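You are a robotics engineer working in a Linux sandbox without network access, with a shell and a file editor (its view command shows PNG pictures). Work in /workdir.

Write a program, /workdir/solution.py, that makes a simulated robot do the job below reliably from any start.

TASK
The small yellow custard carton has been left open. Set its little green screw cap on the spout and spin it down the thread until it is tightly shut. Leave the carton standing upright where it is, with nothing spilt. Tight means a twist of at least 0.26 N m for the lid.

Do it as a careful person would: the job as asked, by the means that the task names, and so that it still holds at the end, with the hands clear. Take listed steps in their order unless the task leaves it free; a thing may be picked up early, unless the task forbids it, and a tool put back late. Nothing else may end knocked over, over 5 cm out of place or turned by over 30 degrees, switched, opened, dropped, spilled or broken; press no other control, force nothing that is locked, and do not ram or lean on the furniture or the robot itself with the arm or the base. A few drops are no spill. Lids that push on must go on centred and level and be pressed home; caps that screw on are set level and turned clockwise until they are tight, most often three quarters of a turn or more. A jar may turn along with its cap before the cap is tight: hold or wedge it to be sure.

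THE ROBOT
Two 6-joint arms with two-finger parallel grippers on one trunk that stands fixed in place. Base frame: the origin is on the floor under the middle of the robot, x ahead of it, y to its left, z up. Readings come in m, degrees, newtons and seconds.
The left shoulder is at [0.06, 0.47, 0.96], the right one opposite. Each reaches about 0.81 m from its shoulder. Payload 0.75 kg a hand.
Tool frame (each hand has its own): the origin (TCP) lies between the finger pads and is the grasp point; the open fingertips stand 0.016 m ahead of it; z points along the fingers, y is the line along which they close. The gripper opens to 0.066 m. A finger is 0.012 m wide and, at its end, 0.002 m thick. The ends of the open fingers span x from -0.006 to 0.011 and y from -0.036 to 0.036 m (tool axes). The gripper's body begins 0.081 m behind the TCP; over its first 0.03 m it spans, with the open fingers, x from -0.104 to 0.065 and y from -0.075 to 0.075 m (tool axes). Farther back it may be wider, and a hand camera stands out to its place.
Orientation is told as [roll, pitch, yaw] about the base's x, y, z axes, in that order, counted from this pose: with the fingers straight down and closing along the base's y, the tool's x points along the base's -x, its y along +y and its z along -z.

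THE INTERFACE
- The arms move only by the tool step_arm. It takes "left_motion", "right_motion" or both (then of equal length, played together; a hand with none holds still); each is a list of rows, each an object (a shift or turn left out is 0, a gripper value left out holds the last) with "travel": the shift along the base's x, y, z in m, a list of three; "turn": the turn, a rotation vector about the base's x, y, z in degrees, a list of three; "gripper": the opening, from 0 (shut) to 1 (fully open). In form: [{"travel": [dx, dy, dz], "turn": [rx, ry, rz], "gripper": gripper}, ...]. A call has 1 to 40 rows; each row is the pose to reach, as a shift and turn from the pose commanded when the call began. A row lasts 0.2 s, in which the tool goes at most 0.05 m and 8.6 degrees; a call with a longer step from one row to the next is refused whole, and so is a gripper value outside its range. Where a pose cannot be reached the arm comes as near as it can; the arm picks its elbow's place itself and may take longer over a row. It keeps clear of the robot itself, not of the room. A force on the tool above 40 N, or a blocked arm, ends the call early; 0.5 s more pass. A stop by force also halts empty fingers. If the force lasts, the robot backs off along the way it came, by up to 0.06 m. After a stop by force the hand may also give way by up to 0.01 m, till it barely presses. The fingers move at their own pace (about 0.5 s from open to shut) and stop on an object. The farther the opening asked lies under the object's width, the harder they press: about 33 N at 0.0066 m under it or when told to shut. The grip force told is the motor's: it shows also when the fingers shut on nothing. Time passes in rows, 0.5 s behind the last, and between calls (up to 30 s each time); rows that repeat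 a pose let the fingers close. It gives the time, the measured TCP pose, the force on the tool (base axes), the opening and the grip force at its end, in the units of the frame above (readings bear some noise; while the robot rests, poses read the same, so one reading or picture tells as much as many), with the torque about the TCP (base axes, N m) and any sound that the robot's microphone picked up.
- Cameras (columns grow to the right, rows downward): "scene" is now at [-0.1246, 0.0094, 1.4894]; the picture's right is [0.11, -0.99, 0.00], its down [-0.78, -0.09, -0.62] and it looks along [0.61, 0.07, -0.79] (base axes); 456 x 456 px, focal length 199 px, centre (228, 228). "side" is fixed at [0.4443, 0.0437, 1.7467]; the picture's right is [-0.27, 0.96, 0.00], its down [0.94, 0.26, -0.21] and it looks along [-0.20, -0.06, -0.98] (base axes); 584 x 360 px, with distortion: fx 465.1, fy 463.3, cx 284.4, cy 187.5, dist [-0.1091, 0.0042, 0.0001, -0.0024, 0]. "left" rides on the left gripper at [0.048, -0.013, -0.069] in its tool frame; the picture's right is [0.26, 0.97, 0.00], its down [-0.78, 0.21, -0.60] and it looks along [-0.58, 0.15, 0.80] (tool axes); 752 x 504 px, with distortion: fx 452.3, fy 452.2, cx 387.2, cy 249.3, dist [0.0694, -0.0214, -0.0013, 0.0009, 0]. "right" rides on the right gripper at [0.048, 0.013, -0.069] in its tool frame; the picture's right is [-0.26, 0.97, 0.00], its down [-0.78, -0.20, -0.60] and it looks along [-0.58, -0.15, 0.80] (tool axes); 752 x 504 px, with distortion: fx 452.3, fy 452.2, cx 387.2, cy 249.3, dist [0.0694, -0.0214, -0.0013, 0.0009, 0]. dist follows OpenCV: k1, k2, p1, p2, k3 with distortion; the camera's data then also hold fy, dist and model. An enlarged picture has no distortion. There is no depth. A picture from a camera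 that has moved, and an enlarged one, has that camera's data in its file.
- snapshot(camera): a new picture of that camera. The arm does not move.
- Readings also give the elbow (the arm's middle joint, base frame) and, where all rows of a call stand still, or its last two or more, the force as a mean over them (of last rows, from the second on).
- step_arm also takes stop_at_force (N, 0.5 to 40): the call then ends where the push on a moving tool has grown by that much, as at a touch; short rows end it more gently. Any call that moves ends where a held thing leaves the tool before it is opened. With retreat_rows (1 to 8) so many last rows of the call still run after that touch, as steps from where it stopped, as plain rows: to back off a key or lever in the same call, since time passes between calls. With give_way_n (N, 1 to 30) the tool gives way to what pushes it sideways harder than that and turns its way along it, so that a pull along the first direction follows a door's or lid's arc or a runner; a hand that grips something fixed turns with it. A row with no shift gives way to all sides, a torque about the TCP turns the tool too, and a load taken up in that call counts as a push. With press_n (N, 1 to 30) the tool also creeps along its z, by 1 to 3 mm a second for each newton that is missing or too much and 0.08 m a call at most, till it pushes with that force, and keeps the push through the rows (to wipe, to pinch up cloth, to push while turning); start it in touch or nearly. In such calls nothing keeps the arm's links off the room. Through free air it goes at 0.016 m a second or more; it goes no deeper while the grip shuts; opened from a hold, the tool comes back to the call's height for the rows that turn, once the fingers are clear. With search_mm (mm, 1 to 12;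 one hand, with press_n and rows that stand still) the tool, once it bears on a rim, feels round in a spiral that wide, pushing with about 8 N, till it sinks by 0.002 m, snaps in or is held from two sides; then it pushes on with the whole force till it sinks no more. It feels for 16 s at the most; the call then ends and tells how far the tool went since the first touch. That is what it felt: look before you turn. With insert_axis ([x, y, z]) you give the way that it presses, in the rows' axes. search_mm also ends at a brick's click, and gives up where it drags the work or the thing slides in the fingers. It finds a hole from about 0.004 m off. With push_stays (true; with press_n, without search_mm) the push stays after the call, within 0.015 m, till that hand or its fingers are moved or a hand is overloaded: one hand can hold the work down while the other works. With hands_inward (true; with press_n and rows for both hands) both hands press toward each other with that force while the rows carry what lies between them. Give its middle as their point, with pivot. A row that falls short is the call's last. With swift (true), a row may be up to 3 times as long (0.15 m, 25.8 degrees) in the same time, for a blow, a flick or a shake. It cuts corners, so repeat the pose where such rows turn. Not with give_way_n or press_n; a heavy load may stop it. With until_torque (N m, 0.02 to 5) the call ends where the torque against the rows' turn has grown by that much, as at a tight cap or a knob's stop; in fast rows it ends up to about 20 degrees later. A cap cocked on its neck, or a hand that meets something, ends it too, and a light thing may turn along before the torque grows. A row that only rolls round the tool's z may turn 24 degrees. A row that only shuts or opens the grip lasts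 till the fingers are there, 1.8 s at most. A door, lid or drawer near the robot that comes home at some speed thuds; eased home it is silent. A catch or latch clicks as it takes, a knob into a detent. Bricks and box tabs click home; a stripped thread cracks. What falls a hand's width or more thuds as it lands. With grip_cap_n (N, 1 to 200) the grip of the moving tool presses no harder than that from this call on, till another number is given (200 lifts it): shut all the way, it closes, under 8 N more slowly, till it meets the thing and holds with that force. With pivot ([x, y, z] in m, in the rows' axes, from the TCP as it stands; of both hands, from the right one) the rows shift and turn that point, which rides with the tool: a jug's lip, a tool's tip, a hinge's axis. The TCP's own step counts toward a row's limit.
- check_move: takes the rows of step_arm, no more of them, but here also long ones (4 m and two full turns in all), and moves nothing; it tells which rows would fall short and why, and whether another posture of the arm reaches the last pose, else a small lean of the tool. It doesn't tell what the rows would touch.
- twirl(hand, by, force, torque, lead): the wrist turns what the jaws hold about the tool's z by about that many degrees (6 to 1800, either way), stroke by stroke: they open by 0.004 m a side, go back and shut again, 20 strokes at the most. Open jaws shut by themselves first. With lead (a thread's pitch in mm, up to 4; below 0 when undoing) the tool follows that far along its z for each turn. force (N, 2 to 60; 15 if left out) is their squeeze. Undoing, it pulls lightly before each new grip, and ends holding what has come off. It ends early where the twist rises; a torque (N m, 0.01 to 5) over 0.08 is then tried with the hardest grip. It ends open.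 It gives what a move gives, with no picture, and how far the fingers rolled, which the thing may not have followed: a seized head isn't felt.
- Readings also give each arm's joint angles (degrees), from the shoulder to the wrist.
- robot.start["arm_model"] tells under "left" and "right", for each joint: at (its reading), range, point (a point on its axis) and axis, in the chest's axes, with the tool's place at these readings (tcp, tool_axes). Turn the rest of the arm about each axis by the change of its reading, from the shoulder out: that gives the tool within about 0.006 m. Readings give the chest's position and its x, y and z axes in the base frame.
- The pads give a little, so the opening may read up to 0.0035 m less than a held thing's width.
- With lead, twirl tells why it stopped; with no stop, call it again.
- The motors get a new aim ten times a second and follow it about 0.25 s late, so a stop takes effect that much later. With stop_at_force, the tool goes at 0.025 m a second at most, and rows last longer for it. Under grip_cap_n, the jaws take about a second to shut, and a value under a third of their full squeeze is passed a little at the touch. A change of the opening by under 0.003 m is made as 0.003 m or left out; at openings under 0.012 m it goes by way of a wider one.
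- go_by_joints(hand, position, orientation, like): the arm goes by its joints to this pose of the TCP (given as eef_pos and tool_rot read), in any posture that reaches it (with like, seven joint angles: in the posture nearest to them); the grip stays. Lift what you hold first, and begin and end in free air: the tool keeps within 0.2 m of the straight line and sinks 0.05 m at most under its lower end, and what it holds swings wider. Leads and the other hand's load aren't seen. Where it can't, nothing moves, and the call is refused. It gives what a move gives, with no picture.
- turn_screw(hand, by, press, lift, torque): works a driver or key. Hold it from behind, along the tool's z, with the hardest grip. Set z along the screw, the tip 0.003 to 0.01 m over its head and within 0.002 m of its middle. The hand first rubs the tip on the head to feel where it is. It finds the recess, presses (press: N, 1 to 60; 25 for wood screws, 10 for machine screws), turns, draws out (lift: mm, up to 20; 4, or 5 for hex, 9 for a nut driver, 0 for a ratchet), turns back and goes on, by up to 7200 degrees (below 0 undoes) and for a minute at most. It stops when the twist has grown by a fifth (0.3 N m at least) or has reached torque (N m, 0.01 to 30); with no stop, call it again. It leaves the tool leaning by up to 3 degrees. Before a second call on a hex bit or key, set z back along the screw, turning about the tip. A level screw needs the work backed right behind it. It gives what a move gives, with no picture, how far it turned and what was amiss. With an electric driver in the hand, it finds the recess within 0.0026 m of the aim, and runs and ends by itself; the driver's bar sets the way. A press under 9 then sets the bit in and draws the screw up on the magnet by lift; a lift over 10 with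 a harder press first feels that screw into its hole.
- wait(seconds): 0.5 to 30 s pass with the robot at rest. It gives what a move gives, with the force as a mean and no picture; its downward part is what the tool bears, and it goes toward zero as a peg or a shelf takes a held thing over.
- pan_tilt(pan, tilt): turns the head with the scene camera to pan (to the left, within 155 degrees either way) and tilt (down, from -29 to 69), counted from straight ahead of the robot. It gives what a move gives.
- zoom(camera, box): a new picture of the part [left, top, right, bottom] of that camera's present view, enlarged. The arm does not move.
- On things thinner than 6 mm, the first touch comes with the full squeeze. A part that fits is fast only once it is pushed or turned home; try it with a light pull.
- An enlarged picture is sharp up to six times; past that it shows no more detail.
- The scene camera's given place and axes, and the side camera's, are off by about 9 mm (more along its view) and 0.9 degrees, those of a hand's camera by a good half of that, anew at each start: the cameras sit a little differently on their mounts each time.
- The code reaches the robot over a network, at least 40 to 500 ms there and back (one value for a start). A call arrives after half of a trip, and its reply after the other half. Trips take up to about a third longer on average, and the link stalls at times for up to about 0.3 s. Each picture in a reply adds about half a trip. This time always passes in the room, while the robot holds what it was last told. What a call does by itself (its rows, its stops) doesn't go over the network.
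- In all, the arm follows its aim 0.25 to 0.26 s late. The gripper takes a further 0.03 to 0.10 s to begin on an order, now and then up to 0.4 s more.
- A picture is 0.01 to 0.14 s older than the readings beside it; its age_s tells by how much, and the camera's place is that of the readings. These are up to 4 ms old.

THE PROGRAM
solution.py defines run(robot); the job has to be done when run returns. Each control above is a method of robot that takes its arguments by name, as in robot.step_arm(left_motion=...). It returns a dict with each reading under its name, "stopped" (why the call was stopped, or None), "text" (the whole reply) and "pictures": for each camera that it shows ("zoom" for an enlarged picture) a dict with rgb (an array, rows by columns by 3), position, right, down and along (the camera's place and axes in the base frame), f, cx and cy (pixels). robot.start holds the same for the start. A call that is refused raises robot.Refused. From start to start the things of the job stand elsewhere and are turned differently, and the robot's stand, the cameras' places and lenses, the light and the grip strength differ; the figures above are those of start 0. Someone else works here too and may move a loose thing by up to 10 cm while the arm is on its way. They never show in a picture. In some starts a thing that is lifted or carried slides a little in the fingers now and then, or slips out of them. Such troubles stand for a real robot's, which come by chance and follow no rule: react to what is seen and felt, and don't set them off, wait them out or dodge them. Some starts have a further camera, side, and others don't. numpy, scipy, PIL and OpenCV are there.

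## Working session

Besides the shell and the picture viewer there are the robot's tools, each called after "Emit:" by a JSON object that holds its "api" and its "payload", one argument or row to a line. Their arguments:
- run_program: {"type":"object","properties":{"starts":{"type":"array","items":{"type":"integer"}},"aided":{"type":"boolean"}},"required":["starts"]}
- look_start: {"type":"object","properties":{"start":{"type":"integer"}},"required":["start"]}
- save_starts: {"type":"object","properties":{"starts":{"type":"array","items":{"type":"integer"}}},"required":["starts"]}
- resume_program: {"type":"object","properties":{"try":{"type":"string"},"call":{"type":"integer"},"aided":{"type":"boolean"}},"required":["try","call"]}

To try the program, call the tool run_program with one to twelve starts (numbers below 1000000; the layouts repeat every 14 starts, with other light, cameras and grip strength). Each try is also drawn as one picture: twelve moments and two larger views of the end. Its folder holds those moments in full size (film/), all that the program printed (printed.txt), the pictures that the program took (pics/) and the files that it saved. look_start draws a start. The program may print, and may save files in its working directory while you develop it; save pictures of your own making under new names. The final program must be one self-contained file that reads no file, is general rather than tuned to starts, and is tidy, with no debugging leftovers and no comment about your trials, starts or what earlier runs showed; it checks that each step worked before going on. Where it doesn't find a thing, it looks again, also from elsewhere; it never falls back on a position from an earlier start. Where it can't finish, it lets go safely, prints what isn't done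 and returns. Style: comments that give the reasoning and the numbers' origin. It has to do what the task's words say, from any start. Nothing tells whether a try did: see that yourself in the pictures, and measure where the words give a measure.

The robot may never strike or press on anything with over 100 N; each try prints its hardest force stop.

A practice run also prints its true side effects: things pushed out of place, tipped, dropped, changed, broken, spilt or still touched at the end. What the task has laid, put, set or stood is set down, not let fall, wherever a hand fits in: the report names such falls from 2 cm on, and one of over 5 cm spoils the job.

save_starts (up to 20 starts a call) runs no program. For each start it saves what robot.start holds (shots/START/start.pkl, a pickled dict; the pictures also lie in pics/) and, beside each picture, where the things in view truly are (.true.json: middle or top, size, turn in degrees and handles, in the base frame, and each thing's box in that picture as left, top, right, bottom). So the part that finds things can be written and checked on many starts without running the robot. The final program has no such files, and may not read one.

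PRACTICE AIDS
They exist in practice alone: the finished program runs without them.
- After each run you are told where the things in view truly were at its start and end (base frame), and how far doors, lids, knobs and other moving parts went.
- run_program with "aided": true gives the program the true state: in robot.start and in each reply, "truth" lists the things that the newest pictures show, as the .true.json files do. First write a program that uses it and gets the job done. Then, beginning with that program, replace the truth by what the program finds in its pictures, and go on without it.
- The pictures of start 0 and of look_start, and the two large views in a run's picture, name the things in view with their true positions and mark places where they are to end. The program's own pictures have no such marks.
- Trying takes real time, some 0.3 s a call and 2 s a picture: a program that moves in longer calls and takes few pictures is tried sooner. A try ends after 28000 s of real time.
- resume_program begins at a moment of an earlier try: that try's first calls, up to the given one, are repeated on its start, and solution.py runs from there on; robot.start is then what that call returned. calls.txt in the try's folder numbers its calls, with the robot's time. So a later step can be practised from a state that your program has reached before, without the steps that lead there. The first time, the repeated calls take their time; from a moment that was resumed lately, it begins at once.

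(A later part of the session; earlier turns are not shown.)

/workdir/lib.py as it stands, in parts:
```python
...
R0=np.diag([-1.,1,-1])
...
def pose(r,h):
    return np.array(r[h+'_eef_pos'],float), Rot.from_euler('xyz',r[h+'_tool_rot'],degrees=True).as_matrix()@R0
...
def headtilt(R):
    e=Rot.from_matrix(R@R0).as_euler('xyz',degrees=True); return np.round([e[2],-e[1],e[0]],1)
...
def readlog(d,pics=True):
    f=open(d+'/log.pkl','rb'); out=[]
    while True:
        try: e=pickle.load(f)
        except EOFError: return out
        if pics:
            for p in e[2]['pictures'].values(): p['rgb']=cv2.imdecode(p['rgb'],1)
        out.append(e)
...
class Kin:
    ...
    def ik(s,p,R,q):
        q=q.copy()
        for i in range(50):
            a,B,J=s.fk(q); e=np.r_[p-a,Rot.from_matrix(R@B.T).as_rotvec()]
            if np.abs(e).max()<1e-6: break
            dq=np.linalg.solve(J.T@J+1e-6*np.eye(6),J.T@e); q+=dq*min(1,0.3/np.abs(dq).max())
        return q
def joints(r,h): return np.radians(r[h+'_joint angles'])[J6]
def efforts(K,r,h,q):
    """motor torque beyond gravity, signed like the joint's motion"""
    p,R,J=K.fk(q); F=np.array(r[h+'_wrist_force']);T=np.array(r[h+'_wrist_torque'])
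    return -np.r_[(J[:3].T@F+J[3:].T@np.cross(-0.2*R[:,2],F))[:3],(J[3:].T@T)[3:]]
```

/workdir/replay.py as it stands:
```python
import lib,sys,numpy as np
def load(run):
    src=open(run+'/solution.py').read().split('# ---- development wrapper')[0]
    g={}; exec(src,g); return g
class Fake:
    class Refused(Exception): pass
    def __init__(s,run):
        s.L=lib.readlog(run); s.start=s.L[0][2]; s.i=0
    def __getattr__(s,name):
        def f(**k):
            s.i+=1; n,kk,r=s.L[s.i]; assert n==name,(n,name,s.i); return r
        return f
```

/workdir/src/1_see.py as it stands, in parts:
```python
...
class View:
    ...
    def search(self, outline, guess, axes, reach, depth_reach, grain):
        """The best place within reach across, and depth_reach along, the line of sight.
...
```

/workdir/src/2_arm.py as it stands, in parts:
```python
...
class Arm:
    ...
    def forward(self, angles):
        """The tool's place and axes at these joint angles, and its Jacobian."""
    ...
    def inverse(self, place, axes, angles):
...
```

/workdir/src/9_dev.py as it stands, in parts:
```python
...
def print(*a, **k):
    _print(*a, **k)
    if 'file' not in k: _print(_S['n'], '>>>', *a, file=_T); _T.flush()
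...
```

```bash
cd /workdir && cat > t_a.py <<'E'
from replay import *
np.set_printoptions(precision=2,suppress=True,linewidth=200)
run='runs/027_start2043'
g=load(run); F=Fake(run); A=g['Arm']; old=A.follow
class Stop(BaseException): pass
def follow(s,path,*a,**k):
    if s.hand=='right' and F.i>40:
        print(F.i+1,'angles',np.degrees(s.angles),'aim-ang',np.degrees(s.aim-s.angles),'eff',s.efforts)
        q=s.angles
        for p in path:
            q=s.inverse(*p,q); print('   goal',np.degrees(q),p[0]*1e3,lib.headtilt(p[1]), (s.forward(q)[0]-p[0])*1e3)
        print('   aim at',s.forward(s.aim)[0]*1e3)
    if F.i>49: raise Stop
    return old(s,path,*a,**k)
A.follow=follow
try: g['run'](F)
except Stop: pass
E
python3 t_a.py
```

```text
The cap sits 4.6 mm deep on the spout.
43 angles [ 59.27  18.85  90.24 -84.86  12.67  88.97] aim-ang [ 0.09  1.8  -0.16 -0.06 -0.27  0.  ] eff [ 0.36  4.01 -0.63 -0.05 -0.39 -0.04]
   goal [ 59.14  20.56  90.12 -95.72  12.54  99.9 ] [ 417.96   44.92 1049.4 ] [46.8 71.1 -0.8] [-0. -0. -0.]
   goal [  59.01   22.32   89.88 -106.13   12.85  110.37] [ 421.82   49.53 1039.5 ] [46.7 71.9 -0.7] [0. 0. 0.]
   goal [  58.88   24.15   89.51 -115.5    13.53  119.78] [ 425.68   54.15 1029.6 ] [46.7 72.7 -0.6] [-0.  0.  0.]
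   goal [  58.76   26.03   89.02 -123.53   14.5   127.85] [ 429.54   58.76 1019.7 ] [46.6 73.5 -0.4] [-0.  0.  0.]
   goal [  58.64   27.97   88.39 -130.22   15.67  134.57] [ 433.4    63.38 1009.8 ] [46.6 74.3 -0.3] [-0.  0.  0.]
   goal [  58.51   29.96   87.64 -135.73   16.97  140.1 ] [437.26  67.99 999.9 ] [46.5 75.1 -0.2] [-0.  0.  0.]
   goal [  58.4    31.99   86.75 -140.25   18.34  144.63] [441.12  72.61 990.  ] [46.4 75.9 -0. ] [-0.  0.  0.]
   aim at [ 414.31   44.38 1041.07]
45 angles [  58.4    31.79   87.24 -141.88   18.57  146.17] aim-ang [-0.15  1.3  -0.38 -0.07  0.26  0.  ] eff [-0.6   2.9  -1.53 -0.05  0.37 -0.04]
   goal [  57.69   33.13   84.76 -142.8    17.74  147.26] [449.1   76.3  992.39] [44.1 76.7  2.6] [-0. -0. -0.]
   goal [  57.01   34.52   82.17 -143.6    16.89  148.26] [458.49  80.5  994.67] [41.3 77.2  5.4] [-0. -0. -0.]
   goal [  56.35   35.97   79.47 -144.28   15.99  149.15] [467.89  84.7  996.96] [38.2 77.7  8.5] [-0. -0. -0.]
   goal [  55.72   37.48   76.64 -144.79   15.06  149.91] [477.29  88.9  999.24] [34.9 78.2 11.8] [-0.  0. -0.]
   goal [  55.11   39.06   73.67 -145.1    14.07  150.49] [ 486.68   93.11 1001.53] [31.3 78.6 15.4] [-0.  0. -0.]
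   goal [  54.52   40.72   70.53 -145.14   13.02  150.82] [ 496.08   97.31 1003.82] [27.4 79.  19.2] [ 0. -0. -0.]
   aim at [442.54  72.54 978.82]
47 angles [  54.62   41.19   70.07 -143.88   13.05  149.55] aim-ang [-0.47  1.33 -0.38 -0.09 -0.24  0.  ] eff [-1.88  2.95 -1.5  -0.07 -0.35 -0.06]
   goal [  54.54   43.34   66.4  -141.49   12.25  147.12] [ 502.92  106.33 1001.44] [26.4 79.4 20.1] [-0. -0. -0.]
   goal [  54.47   45.6    62.48 -138.29   11.38  143.88] [ 509.34  113.95 1001.58] [24.7 79.8 21.8] [-0. -0. -0.]
   goal [  54.39   48.01   58.24 -133.89   10.43  139.44] [ 515.76  121.58 1001.71] [22.8 80.3 23.7] [-0. -0. -0.]
   goal [  54.32   50.62   53.58 -127.6     9.42  133.09] [ 522.18  129.2  1001.85] [20.7 80.8 25.8] [-0. -0. -0.]
   goal [  54.25   53.5    48.36 -118.17    8.41  123.58] [ 528.6   136.83 1001.99] [18.4 81.2 28.1] [-0. -0. -0.]
   aim at [501.72  96.8  987.16]
49 angles [  54.19   53.76   48.24 -120.42    8.48  126.31] aim-ang [-0.73  2.84  0.43  0.07 -0.26  0.  ] eff [-2.94  6.31  1.7   0.05 -0.37  0.05]
   goal [  54.46   53.64   51.45 -145.84   14.12  150.39] [ 526.39  135.68 1000.44] [ 1.  85.3 45.4] [-0. -0.  0.]
   aim at [536.57 131.54 958.55]
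Trouble: the right arm fell short of its goal.
```

```bash
cd /workdir && python3 show.py runs/027_start2043 44 46 48 152 154 156 && cat > t_a.py <<'E'
from replay import *
np.set_printoptions(precision=2,suppress=True,linewidth=200)
run='runs/027_start2043'
L=lib.readlog(run,pics=False); K=lib.Kin(L[0][2],'right')
for i in (42,43,45,47,49,52,69,70,72,74,76,150,151,153,155,157,158,159,160,161):
    r=L[i][2]; q=lib.joints(r,'right')
    print(i,np.degrees(q),r['right_wrist_force'],r['right_wrist_torque'],lib.efforts(K,r,'right',q))
E
python3 t_a.py; ls runs/027_start2043 runs/027_start2043/film
```

```text
42 [ 59.3  18.8  90.2 -84.5  12.8  88.6] [-7.3, -13.9, 3.2] [-0.08, -0.05, -0.38] [ 0.36  4.02 -0.62 -0.04 -0.39 -0.04]
43 [  58.4   31.7   87.3 -142.    18.6  146.2] [-9.8, -13.5, 3.4] [-0.18, 0.28, 0.16] [-0.6   2.9  -1.53 -0.05  0.37 -0.04]
45 [  54.6   41.1   70.2 -144.1   13.1  149.8] [-14.8, -14.6, 2.6] [0.21, -0.17, -0.23] [-1.88  2.95 -1.51 -0.07 -0.35 -0.06]
47 [  54.2   53.7   48.3 -120.6    8.4  126.5] [-13.5, -9.9, 9.2] [0.08, -0.2, -0.3] [-2.94  6.31  1.7   0.05 -0.37  0.05]
49 [  55.    53.1   48.2 -143.2   12.9  147.3] [13.0, 12.4, -6.6] [-0.19, 0.28, 0.25] [ 2.01 -5.05 -0.9  -0.07  0.41 -0.07]
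52 [  54.7   53.    48.4 -143.1   12.9  147.1] [5.5, 5.6, 2.3] [0.16, -0.01, -0.17] [ 0.71  0.74  1.14 -0.12 -0.2  -0.1 ]
69 [ 60.6  18.7  90.3 -83.7  15.7  88.7] [-8.0, -13.3, 1.0] [-0.06, -0.01, -0.4] [-0.19  3.03 -1.23 -0.09 -0.39 -0.09]
70 [  59.5   31.6   87.7 -136.    20.3  141.4] [-8.9, -12.2, 3.6] [-0.14, 0.37, 0.23] [-0.69  2.85 -1.27 -0.1   0.45 -0.1 ]
72 [  55.1   40.7   68.5 -120.3   10.7  128.1] [-13.6, -11.9, 5.5] [0.08, -0.27, -0.28] [-2.28  4.46 -0.17  0.07 -0.39  0.07]
74 [ 54.8  54.1  46.3 -92.1   9.8  98.5] [-9.1, -10.7, 10.6] [0.0, -0.04, -0.26] [-0.73  7.1   2.37 -0.01 -0.26 -0.02]
76 [  55.    52.9   48.1 -134.2   13.7  139.1] [18.4, 18.2, -8.9] [-0.2, 0.29, 0.28] [ 2.64 -7.   -1.16 -0.07  0.44 -0.06]
150 [ 62.9  19.7  89.1 -84.1  20.3  90.9] [-7.7, -14.1, 0.5] [-0.06, 0.0, -0.36] [-0.19  2.88 -1.41 -0.09 -0.35 -0.08]
151 [  61.7   32.3   86.1 -123.5   23.1  130.7] [-9.0, -14.6, 3.4] [-0.04, 0.28, 0.25] [-0.48  2.96 -1.55 -0.08  0.37 -0.09]
153 [  56.7   44.2   69.9 -142.    24.5  147.2] [-14.0, -16.2, 2.9] [0.05, -0.02, -0.09] [-1.47  2.6  -1.81 -0.05 -0.09 -0.03]
155 [  56.2   55.7   49.6 -135.8   20.9  139.7] [-16.9, -19.7, 3.5] [0.14, -0.25, -0.25] [-1.76  3.04 -1.03  0.06 -0.38  0.06]
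157 [  56.9   55.6   49.7 -136.    21.8  139.2] [15.0, 17.8, -6.6] [-0.15, 0.29, 0.26] [ 1.62 -4.71 -0.08 -0.09  0.41 -0.09]
158 [  56.5   55.    51.2 -139.1   22.2  142.4] [18.1, 23.9, -6.8] [-0.16, 0.29, 0.19] [ 1.08 -5.04  0.55 -0.09  0.37 -0.08]
159 [  56.4   55.    51.2 -139.    22.2  142.4] [-5.3, -3.7, 4.3] [0.15, -0.06, -0.22] [-1.34  2.68  0.73 -0.09 -0.25 -0.07]
160 [  56.4   55.1   51.2 -138.8   22.2  142.2] [-11.9, -14.8, 3.4] [0.15, -0.3, -0.21] [-0.98  2.66 -0.62  0.1  -0.38  0.09]
161 [  56.5   55.1   51.1 -137.3   22.1  140.9] [-0.8, -2.8, -1.4] [-0.12, 0.0, 0.12] [ 0.5  -0.69 -0.64  0.1   0.14  0.09]
runs/027_start2043:
calls.txt
film
film.png
log.pkl
pics
printed.txt
solution.py
trace.txt

runs/027_start2043/film:
00_0s.png
01_14s.png
02_45s.png
03_69s.png
04_88s.png
05_128s.png
06_156s.png
07_206s.png
08_244s.png
09_303s.png
10_419s.png
11_466s.png
```

View /workdir/v/a.png

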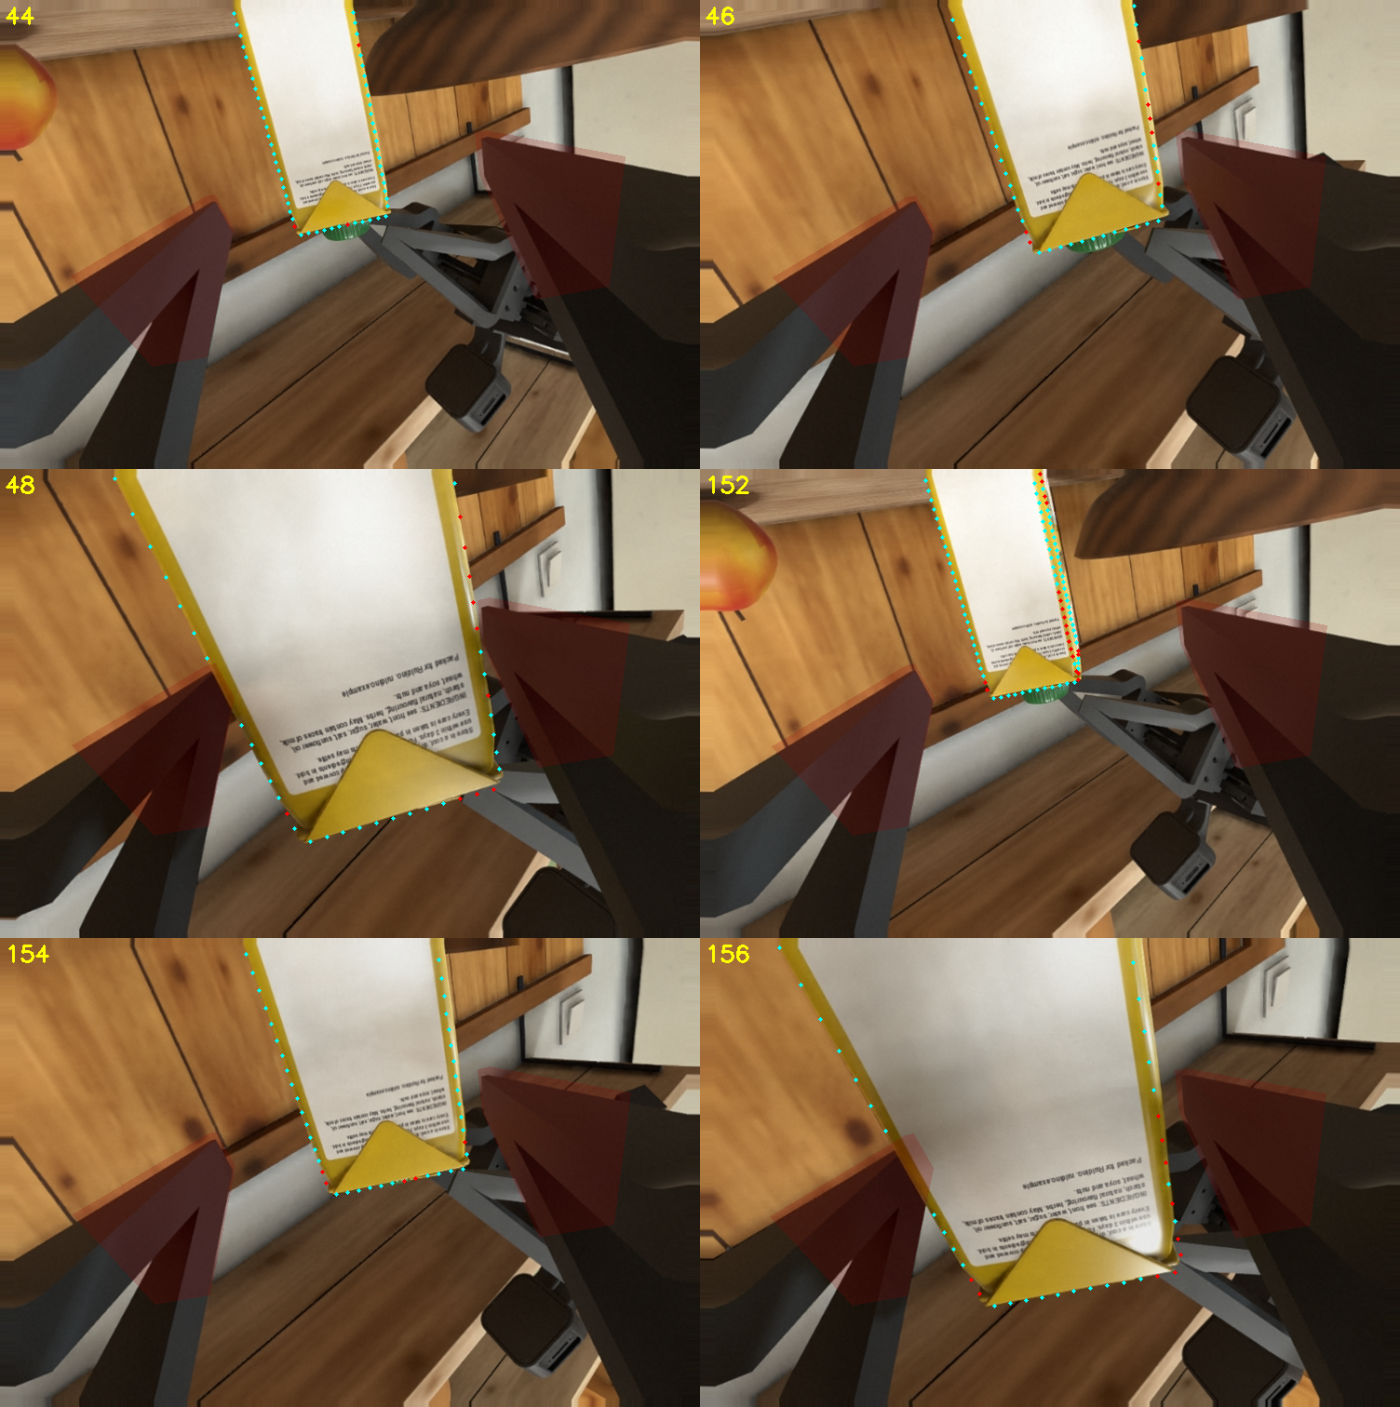

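```bash
cd /workdir && cat > t_a.py <<'E'
from replay import *
from lib import Rot,R0
np.set_printoptions(precision=2,suppress=True,linewidth=200)
GIVE=np.radians([0.25, 0.45, 0.25, 1.4, 0.7, 1e-3])
run=sys.argv[1]; h=sys.argv[2]
L=lib.readlog(run,pics=False); K=lib.Kin(L[0][2],h)
cmd=None
for i,(n,k,r) in enumerate(L):
    if n=='go_by_joints' and k['hand']==h:
        cmd=np.array(k['position']),Rot.from_euler('xyz',k['orientation'],degrees=True).as_matrix()@R0
    elif n=='step_arm' and h+'_motion' in k and cmd is not None:
        row=k[h+'_motion'][-1]
        cmd=cmd[0]+row.get('travel',0),Rot.from_rotvec(row.get('turn',[0,0,0]),degrees=True).as_matrix()@cmd[1]
    else: continue
    if i>int(sys.argv[3]): break
    p,R=lib.pose(r,h); q=K.ik(p,R,lib.joints(r,h)); a=K.ik(*cmd,q)
    print(i,n[:4],np.degrees(q).round(),'cmd-p',(cmd[0]-p)*1e3,'lag',np.degrees(a-q),'felt',np.degrees(lib.efforts(K,r,h,q)*GIVE)[:5])
E
python3 t_a.py runs/027_start2043 right 170
```

```text
42 go_b [ 59.  19.  90. -85.  13.  89.] cmd-p [-0.56  3.33 10.7 ] lag [ 0.09 -0.26 -0.96 -0.02 -0.36 -0.08] felt [ 0.09  1.8  -0.16 -0.06 -0.27]
43 step [  58.   32.   87. -142.   19.  146.] cmd-p [ 3.3   0.99 12.6 ] lag [-0.14 -0.41 -0.87  0.03  0.32 -0.03] felt [-0.15  1.3  -0.38 -0.07  0.26]
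45 step [  55.   41.   70. -144.   13.  150.] cmd-p [ 2.33  0.01 13.61] lag [-0.21 -0.58 -0.75 -0.86 -0.08  1.03] felt [-0.47  1.33 -0.38 -0.09 -0.24]
47 step [  54.   54.   48. -120.    8.  126.] cmd-p [ 1.78 -0.39 15.09] lag [-0.16 -0.59 -0.88  0.13 -0.18 -0.2 ] felt [-0.73  2.84  0.43  0.07 -0.26]
49 step [  55.   53.   48. -143.   13.  148.] cmd-p [-3.61 -3.47 43.66] lag [ 0.12 -3.1  -0.1  -0.35  0.44  0.22] felt [ 0.5  -2.27 -0.22 -0.1   0.29]
52 step [  55.   53.   48. -143.   13.  147.] cmd-p [ 0.4  -1.69 12.42] lag [-0.05 -0.84 -0.07  0.21  0.23 -0.01] felt [ 0.18  0.33  0.28 -0.16 -0.14]
53 step [  55.   40.   75. -159.   24.  164.] cmd-p [-3.03 -3.4  36.8 ] lag [ 0.12 -2.99  0.09  0.42  0.27 -0.48] felt [ 0.06 -1.69  0.5  -0.07  0.29]
54 step [  57.   19.   93. -152.   22.  158.] cmd-p [-4.65 -4.8  26.56] lag [ 0.07 -2.41 -0.14 -0.08 -0.3  -0.18] felt [ 0.2  -1.64  0.42  0.1  -0.27]
55 go_b [  8. -36. 114.   5.  78. -12.] cmd-p [-3.2 -0.5  3.2] lag [-0.17 -1.07  0.23  0.19 -0.04 -0.21] felt [-0.08 -0.99  0.36  0.15  0.25]
68 step [  8. -36. 114.   5.  78. -12.] cmd-p [1.04 0.05 1.67] lag [-0.12 -0.12 -0.09  0.13 -0.36 -0.16] felt [ 0.03  0.1   0.13 -0.06 -0.15]
69 go_b [ 61.  19.  90. -84.  16.  89.] cmd-p [-0.55  3.32 10.8 ] lag [ 0.06 -0.29 -0.8  -1.29 -0.48  1.22] felt [-0.05  1.36 -0.31 -0.13 -0.28]
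70 step [  60.   32.   88. -136.   20.  142.] cmd-p [ 2.59  1.14 12.11] lag [-0.04 -0.4  -0.77 -0.01  0.51  0.05] felt [-0.17  1.28 -0.32 -0.15  0.31]
72 step [  55.   41.   68. -121.   11.  128.] cmd-p [ 2.23  0.79 13.16] lag [-0.02 -0.38 -1.02  1.04  0.26 -0.99] felt [-0.57  2.01 -0.04  0.1  -0.27]
74 step [ 55.  54.  46. -92.  10.  98.] cmd-p [ 2.28 -0.61 15.49] lag [-0.24 -0.59 -0.84 -0.82 -0.29  0.97] felt [-0.18  3.19  0.59 -0.02 -0.18]
76 step [  55.   53.   48. -135.   14.  139.] cmd-p [-3.03 -3.5  42.59] lag [ 0.08 -2.98 -0.38  0.93  0.02 -1.  ] felt [ 0.66 -3.16 -0.29 -0.09  0.31]
79 step [  55.   54.   48. -133.   13.  138.] cmd-p [ 0.87 -0.99  8.35] lag [-0.1  -0.47 -0.27  0.19 -0.07 -0.2 ] felt [-0.18  1.01  0.2   0.1  -0.28]
80 step [  55.   41.   74. -152.   24.  159.] cmd-p [-3.05 -2.45 36.84] lag [ 0.11 -2.97  0.1  -0.12  0.29  0.14] felt [ 0.13 -1.44  0.56 -0.07  0.28]
81 step [  57.   19.   92. -145.   22.  151.] cmd-p [-5.75 -3.61 25.91] lag [ 0.29 -2.35 -0.06  0.32 -0.03 -0.35] felt [ 0.19 -1.89  0.26  0.11 -0.28]
82 go_b [  8. -36. 114.   5.  78. -12.] cmd-p [-2.8 -0.4  3.9] lag [-0.41 -1.    0.08  0.51  0.   -0.49] felt [-0.06 -0.91  0.29  0.12  0.24]
95 step [  7. -36. 115.   5.  78. -12.] cmd-p [0.74 0.39 2.18] lag [ 0.02 -0.1  -0.23  0.06 -0.18 -0.17] felt [-0.09  0.23  0.27  0.17 -0.19]
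96 go_b [ 60.  18.  91. -85.  14.  90.] cmd-p [-0.26  3.07 11.  ] lag [-0.   -0.32 -0.87 -0.63 -0.54  0.39] felt [-0.05  1.42 -0.29 -0.12 -0.25]
97 step [  59.   31.   88. -140.   19.  144.] cmd-p [ 3.19  1.23 12.44] lag [-0.14 -0.38 -0.86 -0.35  0.36  0.32] felt [-0.13  1.3  -0.39 -0.1   0.31]
99 step [  55.   41.   69. -129.   10.  137.] cmd-p [ 2.68  0.81 12.58] lag [-0.14 -0.32 -1.13  1.12 -0.16 -1.43] felt [-0.7   1.89 -0.06 -0.09 -0.24]
101 step [  54.   54.   47. -103.    8.  109.] cmd-p [ 1.7  -0.2  15.06] lag [-0.09 -0.53 -0.87 -0.98  0.11  0.79] felt [-0.37  2.97  0.54  0.07 -0.26]
103 step [  55.   53.   48. -135.   13.  139.] cmd-p [-3.7  -4.25 42.02] lag [ 0.05 -3.29  0.47 -1.9   0.47  1.82] felt [ 0.84 -2.99 -0.27 -0.11  0.31]
106 step [  54.   53.   48. -137.   13.  142.] cmd-p [ 1.06 -1.88  6.58] lag [-0.12 -0.55  0.15 -0.11  0.19 -0.  ] felt [-0.01  0.67  0.27 -0.12 -0.12]
107 step [  55.   40.   75. -155.   24.  161.] cmd-p [-2.27 -2.28 36.33] lag [ 0.05 -2.81 -0.07 -0.23  0.32  0.08] felt [ 0.1  -1.67  0.49 -0.12  0.29]
108 step [  57.   19.   93. -148.   22.  154.] cmd-p [-5.47 -4.94 25.91] lag [ 0.18 -2.53  0.2   0.07 -0.01 -0.28] felt [ 0.13 -1.98  0.31  0.16 -0.27]
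109 go_b [  8. -36. 114.   5.  78. -12.] cmd-p [-3.3 -0.2  3.3] lag [-0.29 -0.98  0.13  0.44  0.12 -0.19] felt [-0.08 -0.99  0.42  0.14  0.23]
122 step [  7. -36. 114.   6.  78. -13.] cmd-p [0.8  0.62 2.07] lag [ 0.12 -0.04 -0.26  0.   -0.15  0.09] felt [ 0.07  0.39  0.28  0.03 -0.29]
123 go_b [ 60.  18.  91. -85.  14.  90.] cmd-p [-0.27  3.36 11.1 ] lag [ 0.03 -0.28 -0.95 -0.47 -0.49  0.21] felt [-0.06  1.63 -0.24 -0.1  -0.27]
124 step [  59.   31.   88. -139.   19.  144.] cmd-p [ 3.01  0.93 12.3 ] lag [-0.09 -0.38 -0.72 -0.47  0.7   0.46] felt [-0.19  1.3  -0.43 -0.13  0.23]
126 step [  55.   41.   69. -129.   11.  137.] cmd-p [ 1.98  0.68 12.54] lag [-0.1  -0.43 -0.9   0.48 -0.06 -0.48] felt [-0.42  1.42 -0.07 -0.05 -0.2 ]
128 step [ 54.  54.  47. -96.   9. 102.] cmd-p [ 1.43  0.21 14.78] lag [-0.17 -0.51 -0.84 -1.89 -0.32  1.96] felt [-0.36  3.39  0.65  0.08 -0.26]
130 step [  55.   53.   48. -137.   13.  141.] cmd-p [-3.77 -2.97 43.92] lag [ 0.08 -3.   -0.36 -0.96  0.1   0.93] felt [ 0.92 -3.12 -0.28 -0.15  0.3 ]
133 step [  54.   53.   48. -140.   13.  144.] cmd-p [ 0.22 -0.43  7.32] lag [ 0.06 -0.4  -0.4   2.43 -0.1  -2.42] felt [-0.    0.93  0.32 -0.13 -0.16]
134 step [  55.   40.   75. -157.   23.  162.] cmd-p [-2.92 -2.35 36.58] lag [ 0.14 -2.83  0.    0.01  0.52  0.14] felt [ 0.1  -1.71  0.5  -0.1   0.31]
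135 step [  57.   19.   92. -149.   22.  155.] cmd-p [-5.41 -4.79 25.44] lag [ 0.12 -2.48  0.15 -0.27 -0.19  0.21] felt [ 0.23 -2.02  0.3   0.1  -0.26]
136 go_b [  7. -36. 114.   5.  78. -13.] cmd-p [-3.4  0.   3.3] lag [ 0.22 -0.98  0.1  -0.15  0.12  0.31] felt [-0.11 -0.87  0.4   0.14  0.26]
149 step [  7. -36. 114.   5.  78. -13.] cmd-p [0.68 0.66 2.68] lag [ 0.31 -0.08 -0.35 -0.23 -0.1   0.38] felt [ 0.05  0.28  0.19 -0.16 -0.15]
150 go_b [ 63.  20.  89. -84.  20.  91.] cmd-p [-0.65  3.37 10.8 ] lag [ 0.2  -0.22 -1.1   0.39  0.03 -0.61] felt [-0.05  1.3  -0.35 -0.13 -0.25]
151 step [  62.   32.   86. -123.   23.  131.] cmd-p [ 2.56  1.23 11.66] lag [-0.08 -0.35 -0.74 -0.74  0.52  0.61] felt [-0.12  1.33 -0.39 -0.11  0.26]
153 step [  57.   44.   70. -142.   24.  147.] cmd-p [ 2.53  0.92 13.45] lag [-0.11 -0.29 -1.08 -0.27  0.27  0.07] felt [-0.37  1.17 -0.45 -0.07 -0.06]
155 step [  56.   56.   50. -136.   21.  140.] cmd-p [ 2.08 -0.22 14.04] lag [-0.16 -0.42 -1.07  0.14 -0.2  -0.09] felt [-0.44  1.37 -0.26  0.08 -0.26]
157 step [  57.   56.   50. -136.   22.  139.] cmd-p [-2.13 -3.43 44.29] lag [-0.04 -3.32  0.22 -1.27  0.35  1.2 ] felt [ 0.4  -2.12 -0.02 -0.12  0.29]
158 step [  56.   55.   51. -139.   22.  142.] cmd-p [-0.02 -4.9  42.31] lag [-0.15 -3.22  0.14  0.06  0.31 -0.06] felt [ 0.27 -2.27  0.14 -0.13  0.26]
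159 step [  56.   55.   51. -139.   22.  142.] cmd-p [ 1.44 -0.67 10.54] lag [-0.09 -0.49 -0.59  0.69 -0.16 -0.63] felt [-0.34  1.21  0.18 -0.13 -0.18]
160 step [  56.   55.   51. -139.   22.  142.] cmd-p [ 1.39 -0.01 11.68] lag [-0.   -0.4  -1.01  1.7  -0.24 -1.73] felt [-0.24  1.2  -0.15  0.14 -0.27]
161 step [  56.   55.   51. -138.   22.  141.] cmd-p [-0.53 -0.16 25.32] lag [ 0.02 -1.42 -0.68 -0.41  0.12  0.2 ] felt [ 0.12 -0.31 -0.16  0.14  0.1 ]
```

```bash
cd /workdir && cat > t_hold.py <<'E'
import re,glob,sys,numpy as np
for f in sorted(glob.glob('runs/02[4-9]*/trace.txt')):
    T=open(f).read().split('\n'); on=False
    for l in T:
        if '== hold_carton' in l: on=True; h=float(l.split()[-1]); out=[]
        elif on and 'locate_carton' in l:
            m=re.search(r'q([\d.]+) \[(.*?)\] \[(.*?)\] yaw (-?\d+)',l); a=np.array(m[3].split(),float); p=np.array(m[2].split(),float)
            c,s=np.cos(np.radians(h)),np.sin(np.radians(h))
            out.append('q%s z%.0f al%5.1f ac%5.1f y%4.0f |'%(m[1],p[2],a@[c,s],a@[-s,c],(float(m[4])-h+90)%180-90))
        elif on and ('== turn_cap' in l or 'Trouble' in l): on=False; print(f[5:20].ljust(16),'%4.0f'%h,*out)
E
python3 t_hold.py
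```

```text
024_start14/tra   109 q0.82 z1015 al  4.6 ac -1.2 y   1 | q0.93 z1016 al  8.4 ac -2.1 y   0 | q0.84 z1023 al  8.5 ac -4.0 y  -1 |
024_start9/trac    83 q0.93 z1031 al  0.8 ac -2.7 y   5 | q0.95 z1026 al  4.3 ac -3.3 y   5 | q0.94 z1028 al  2.0 ac -3.1 y   5 |
024_start9/trac    81 q0.93 z1031 al  1.1 ac -2.8 y   4 | q0.95 z1026 al  3.6 ac -3.3 y   7 | q0.89 z1028 al  2.5 ac -3.4 y   7 |
024_start9/trac    81 q0.92 z1031 al  0.8 ac -2.7 y   4 | q0.95 z1026 al  3.5 ac -3.2 y   6 | q0.64 z1040 al  7.6 ac -2.0 y   7 |
024_start9/trac    81 q0.92 z1031 al  0.8 ac -2.7 y   5 | q0.95 z1026 al  3.8 ac -3.3 y   4 | q0.97 z1028 al  2.4 ac -3.3 y   6 |
024_start9/trac    84 q0.91 z1024 al  3.0 ac -3.2 y   1 | q0.95 z1025 al  5.1 ac -3.5 y   1 | q0.94 z1029 al  2.6 ac -3.0 y   4 |
025_start15/tra   -18 q0.91 z1018 al  4.6 ac  2.7 y   1 | q0.87 z1019 al  5.4 ac  2.9 y  -1 | q0.94 z1024 al  3.4 ac  2.9 y   1 |
025_start16/tra    90 q0.87 z1051 al -3.8 ac -3.9 y  -1 | q0.89 z1046 al -1.8 ac -4.5 y  -4 | q0.91 z1044 al -4.0 ac -4.7 y  -6 |
025_start17/tra   100 q0.80 z1034 al  0.9 ac  1.4 y  11 | q0.80 z1040 al  1.7 ac  1.2 y   6 | q0.67 z1040 al  0.2 ac  1.3 y   4 |
025_start18/tra    99 q0.91 z1034 al  2.2 ac -0.3 y   1 | q0.95 z1033 al  3.1 ac -0.7 y  -3 | q0.95 z1035 al  0.6 ac -0.3 y   0 |
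025_start19/tra    95 q0.87 z1024 al  2.2 ac -0.5 y   4 | q0.95 z1021 al  3.5 ac -0.9 y   7 | q0.86 z1024 al  1.2 ac -0.5 y   7 |
025_start20/tra   101 q0.81 z1018 al  5.9 ac  0.1 y   8 | q0.78 z1021 al  5.4 ac -0.1 y   8 | q0.62 z1027 al  2.1 ac  1.2 y  10 |
025_start21/tra    93 q0.84 z1029 al  3.1 ac -5.2 y   2 | q0.88 z1028 al  5.5 ac -5.9 y  -1 | q0.97 z1031 al  2.2 ac -5.8 y   3 |
025_start23/tra    85 q0.93 z1032 al  0.5 ac -3.6 y   3 | q0.92 z1026 al  4.3 ac -4.0 y   4 | q0.91 z1027 al  3.2 ac -4.2 y   6 |
025_start24/tra    53 q0.88 z1019 al  4.5 ac  0.7 y   1 | q0.90 z1020 al  5.9 ac  0.5 y   2 | q0.89 z1024 al  2.4 ac  1.0 y   3 |
025_start24/tra    46 q0.88 z1019 al  2.6 ac  1.2 y   1 | q0.90 z1021 al  2.4 ac  1.6 y   4 | q0.79 z1024 al  2.8 ac  1.0 y   4 |
025_start25/tra    95 q0.89 z1038 al  1.3 ac -1.1 y  -2 | q0.92 z1036 al  4.9 ac -1.5 y  -3 | q0.94 z1038 al  1.1 ac -2.1 y  -4 |
025_start26/tra    -7 q0.96 z1026 al -1.0 ac -2.1 y -11 | q0.95 z1027 al  3.1 ac -2.1 y  -9 | q0.91 z1030 al  1.2 ac -3.1 y -10 |
025_start27/tra    40 q0.90 z1034 al  0.1 ac -2.8 y  -1 | q0.81 z1030 al  1.9 ac -3.2 y  -1 | q0.89 z1032 al  0.9 ac -3.6 y  -2 |
026_start21/tra    94 q0.87 z1029 al  2.8 ac -5.3 y  -1 | q0.93 z1027 al  6.0 ac -5.8 y  -2 | q0.97 z1030 al  2.3 ac -6.1 y   4 |
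026_start27/tra    40 q0.90 z1029 al  2.6 ac -3.5 y  -3 | q0.90 z1029 al  4.9 ac -4.1 y  -1 | q0.85 z1030 al  0.0 ac -2.6 y  -1 |
026_start29/tra   -34 q0.95 z1014 al  4.1 ac  3.2 y   7 | q1.00 z1016 al  7.5 ac  3.5 y   4 | q0.92 z1021 al  4.8 ac  3.2 y   4 |
026_start30/tra    91 q0.88 z1052 al -3.6 ac -3.3 y  -2 | q0.92 z1047 al -0.9 ac -4.3 y  -3 | q0.91 z1044 al -3.5 ac -4.3 y  -7 |
026_start33/tra    93 q0.81 z1028 al  2.1 ac -1.1 y   5 | q0.89 z1021 al  2.5 ac -1.0 y  10 | q0.71 z1023 al  0.3 ac -0.6 y  10 |
026_start36/tra    86 q0.79 z1035 al -0.6 ac -2.0 y  12 | q0.68 z1035 al -1.1 ac -1.9 y  11 | q0.73 z1034 al -0.7 ac -2.8 y  12 |
026_start37/tra    83 q0.91 z1029 al  2.1 ac -3.3 y   3 | q0.89 z1025 al  4.6 ac -4.0 y   3 | q0.94 z1027 al  3.2 ac -4.0 y   6 |
026_start40/tra    -7 q0.91 z1027 al -0.2 ac -1.7 y -10 | q0.88 z1026 al  3.1 ac -1.9 y -10 | q0.94 z1029 al  0.9 ac -2.5 y -11 |
026_start41/tra    40 q0.91 z1034 al  2.5 ac -3.4 y   0 | q0.90 z1032 al  1.5 ac -2.9 y   1 | q0.82 z1033 al -3.4 ac -1.2 y   0 |
027_start1042/t   100 q0.88 z992 al  0.1 ac -0.1 y   9 | q0.82 z971 al  1.3 ac -0.2 y   8 | q0.77 z965 al  1.4 ac  0.3 y  11 |
027_start170048    98 q0.94 z1035 al  3.4 ac -0.6 y   0 | q0.92 z1032 al  6.0 ac -1.4 y  -3 | q0.94 z1035 al  1.3 ac -0.7 y   2 |
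027_start2043/t    46 q0.95 z1033 al  2.9 ac -3.6 y  -8 | q0.91 z1032 al  5.8 ac -4.1 y  -7 | q0.82 z1033 al  1.3 ac -3.3 y  -7 |
027_start2043/t    45 q0.98 z1031 al  5.9 ac -4.5 y  -8 | q0.88 z1028 al  8.2 ac -4.8 y  -7 | q0.86 z1030 al  2.2 ac -3.3 y  -7 |
027_start2043/t    46 q0.95 z1032 al  5.3 ac -4.5 y  -9 | q0.88 z1029 al  7.3 ac -4.8 y  -7 | q0.86 z1030 al  2.3 ac -3.5 y  -7 |
027_start2043/t    46 q0.95 z1031 al  5.4 ac -4.4 y  -8 | q0.93 z1030 al  7.6 ac -4.6 y  -7 | q0.92 z1030 al  2.3 ac -3.4 y  -7 |
027_start2043/t    42 q0.85 z1036 al -3.2 ac -1.3 y  -2 | q0.98 z1036 al -1.8 ac -2.0 y  -1 | q0.78 z1035 al -2.5 ac -1.3 y  -1 |
027_start3044/t    98 q0.71 z1015 al  3.9 ac -0.2 y  16 | q0.75 z1019 al  2.1 ac  0.5 y  16 | q0.75 z1022 al  3.4 ac -0.3 y  14 |
027_start38/tra    54 q0.90 z1018 al  4.6 ac  1.6 y   1 | q0.95 z1019 al  5.7 ac  1.2 y   1 | q0.89 z1022 al  3.2 ac  1.4 y   3 |
027_start380049    96 q0.72 z1023 al  1.6 ac -1.4 y  13 | q0.64 z1021 al  2.2 ac -1.6 y  10 | q0.74 z1034 al -0.0 ac -1.2 y   7 |
027_start4045/t    41 q0.96 z1030 al  3.6 ac -3.1 y  -4 | q0.92 z1028 al  6.6 ac -3.7 y  -3 | q0.94 z1029 al  4.3 ac -3.9 y  -4 |
027_start55046/    -5 q0.86 z1027 al -0.1 ac -2.0 y -11 | q0.92 z1028 al  0.3 ac -2.6 y -11 | q0.94 z1030 al  0.6 ac -2.8 y -11 |
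027_start60047/   -33 q0.98 z1015 al  4.3 ac  2.8 y   2 | q0.98 z1017 al  7.2 ac  3.2 y   0 | q0.90 z1023 al  4.4 ac  3.2 y   0 |
027_start990050    -6 q0.98 z1026 al  1.5 ac -2.6 y -11 | q0.95 z1026 al  3.4 ac -2.9 y -10 | q0.97 z1028 al  2.1 ac -3.9 y -12 |
```

```bash
cd /workdir && grep -n -A32 'hold_carton' runs/027_start1042/trace.txt | cut -c1-160; cat runs/027_start1042/printed.txt
```

```text
134:117 == hold_carton 100.0
135-118   L settle [ 485.6   95.9 1045.7] [-76  34  -1] err [-0.1  0.2  1.6]
136-119     locate_capped q0.70 [ 487.    85.2 1012.1] [ 1.6 -0.9]  depth 7.1 
137-119     yaw 110
138-120   R grip [ 293.7 -424.  1129.9] [20 26  1] gap 66.0 eff [-0.3 -0.2  0.8  0.1 -0.2] -0.02 tz -0.03 
139-121   R go_by_joints [ 517.8  -88.4 1059.5] [97 70  4] gap 66.0 eff [ 0.4  2.4 -1.8  0.2 -0.1] 0.08 tz 0.15 
140-122   R settle [509.1 -46.5 990.5] [100  76   0] err [-1.7  0.1  0.5]
141-123     locate_carton q0.88 [478.  108.5 991.6] [0.1 0.1] yaw -71  
142-124   R settle [490.   34.9 956. ] [102  82  -2] err [-0.9 -0.7 -2.7]
143-125     locate_carton q0.82 [481.6 102.8 971.3] [0.  1.3] yaw -72  
144-131   R settle [488.5  76.9 947.3] [116  87 -16] err [ 2.7 -1.6  8.5]
145-132     locate_carton q0.77 [479.2  92.1 965.2] [-0.5  1.3] yaw -69  
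146-138   R settle [482.2  70.3 948.1] [112  88 -12] err [-1.5  2.6 15.4]
147-139   R grip [492.1  68.3 950.8] [152  80 -53] gap 48.6 eff [ 0.6 -1.9 -1.9  0.2 -0.3] 0.04 tz 0.37 
148-140   L settle [ 485.6   97.9 1043.2] [-75  34  -2] err [ 0.5  2.1 -0.8]
149-141     locate_capped q0.67 [ 489.2   83.1 1016.2] [-4.5 -0.3]  depth 7.1 
150-141     yaw 105
151-141 == turn_cap -7.0 -77.0 35
152-142   L settle [ 484.    92.8 1051.4] [-80  36   6] err [-0.2 -1.   3.8]
153-143     locate_capped q0.69 [ 489.6   83.4 1015.8] [-4.5 -0.5]  depth 7.1 
154-143     yaw 105
155-144   L settle [ 478.8   92.5 1047.2] [-57  37   6] err [-1.6  0.3  0.3]
156-145     locate_capped q0.79 [ 491.9   85.4 1014.2] [-4.8 -0.8]  depth 7.1 
157-145     yaw 105
158-146   L settle [ 478.7   90.8 1042.5] [-33  39   5] err [-0.9  0.2 -2.6]
159-147     locate_capped q0.81 [ 494.6   88.9 1015.5] [-4.9 -1.5]  depth 7.2 
160-147     yaw 106
161-148   L settle [ 480.5   88.6 1045.4] [-9 40  4] err [-0.4 -0.9 -0.8]
162-149     locate_capped q0.86 [ 495.2   90.5 1017. ] [-5.3 -1.3]  depth 7.1 
163-149     yaw 106
164-155   L settle [ 490.6   89.5 1039.2] [-8 40  2] err [-0.1 -0.9  2.8]
165-156     cap_outline q0.94 [ 495.2   90.5 1017.5] [-5.2 -1. ]   
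166-157   L settle [ 490.1   90.1 1036.8] [-9 40  2] err [-0.6 -0.3 -0.1]
The cap sits 4.7 mm deep on the spout.
The cap is 7.5 mm deep and takes a twist of 0.63 N m.
The cap is 7.5 mm deep and takes a twist of 0.53 N m.
The carton is tightly shut.
```

```bash
cd /workdir && python3 show.py runs/027_start1042 123 125 132
```

```text
(no output)
```

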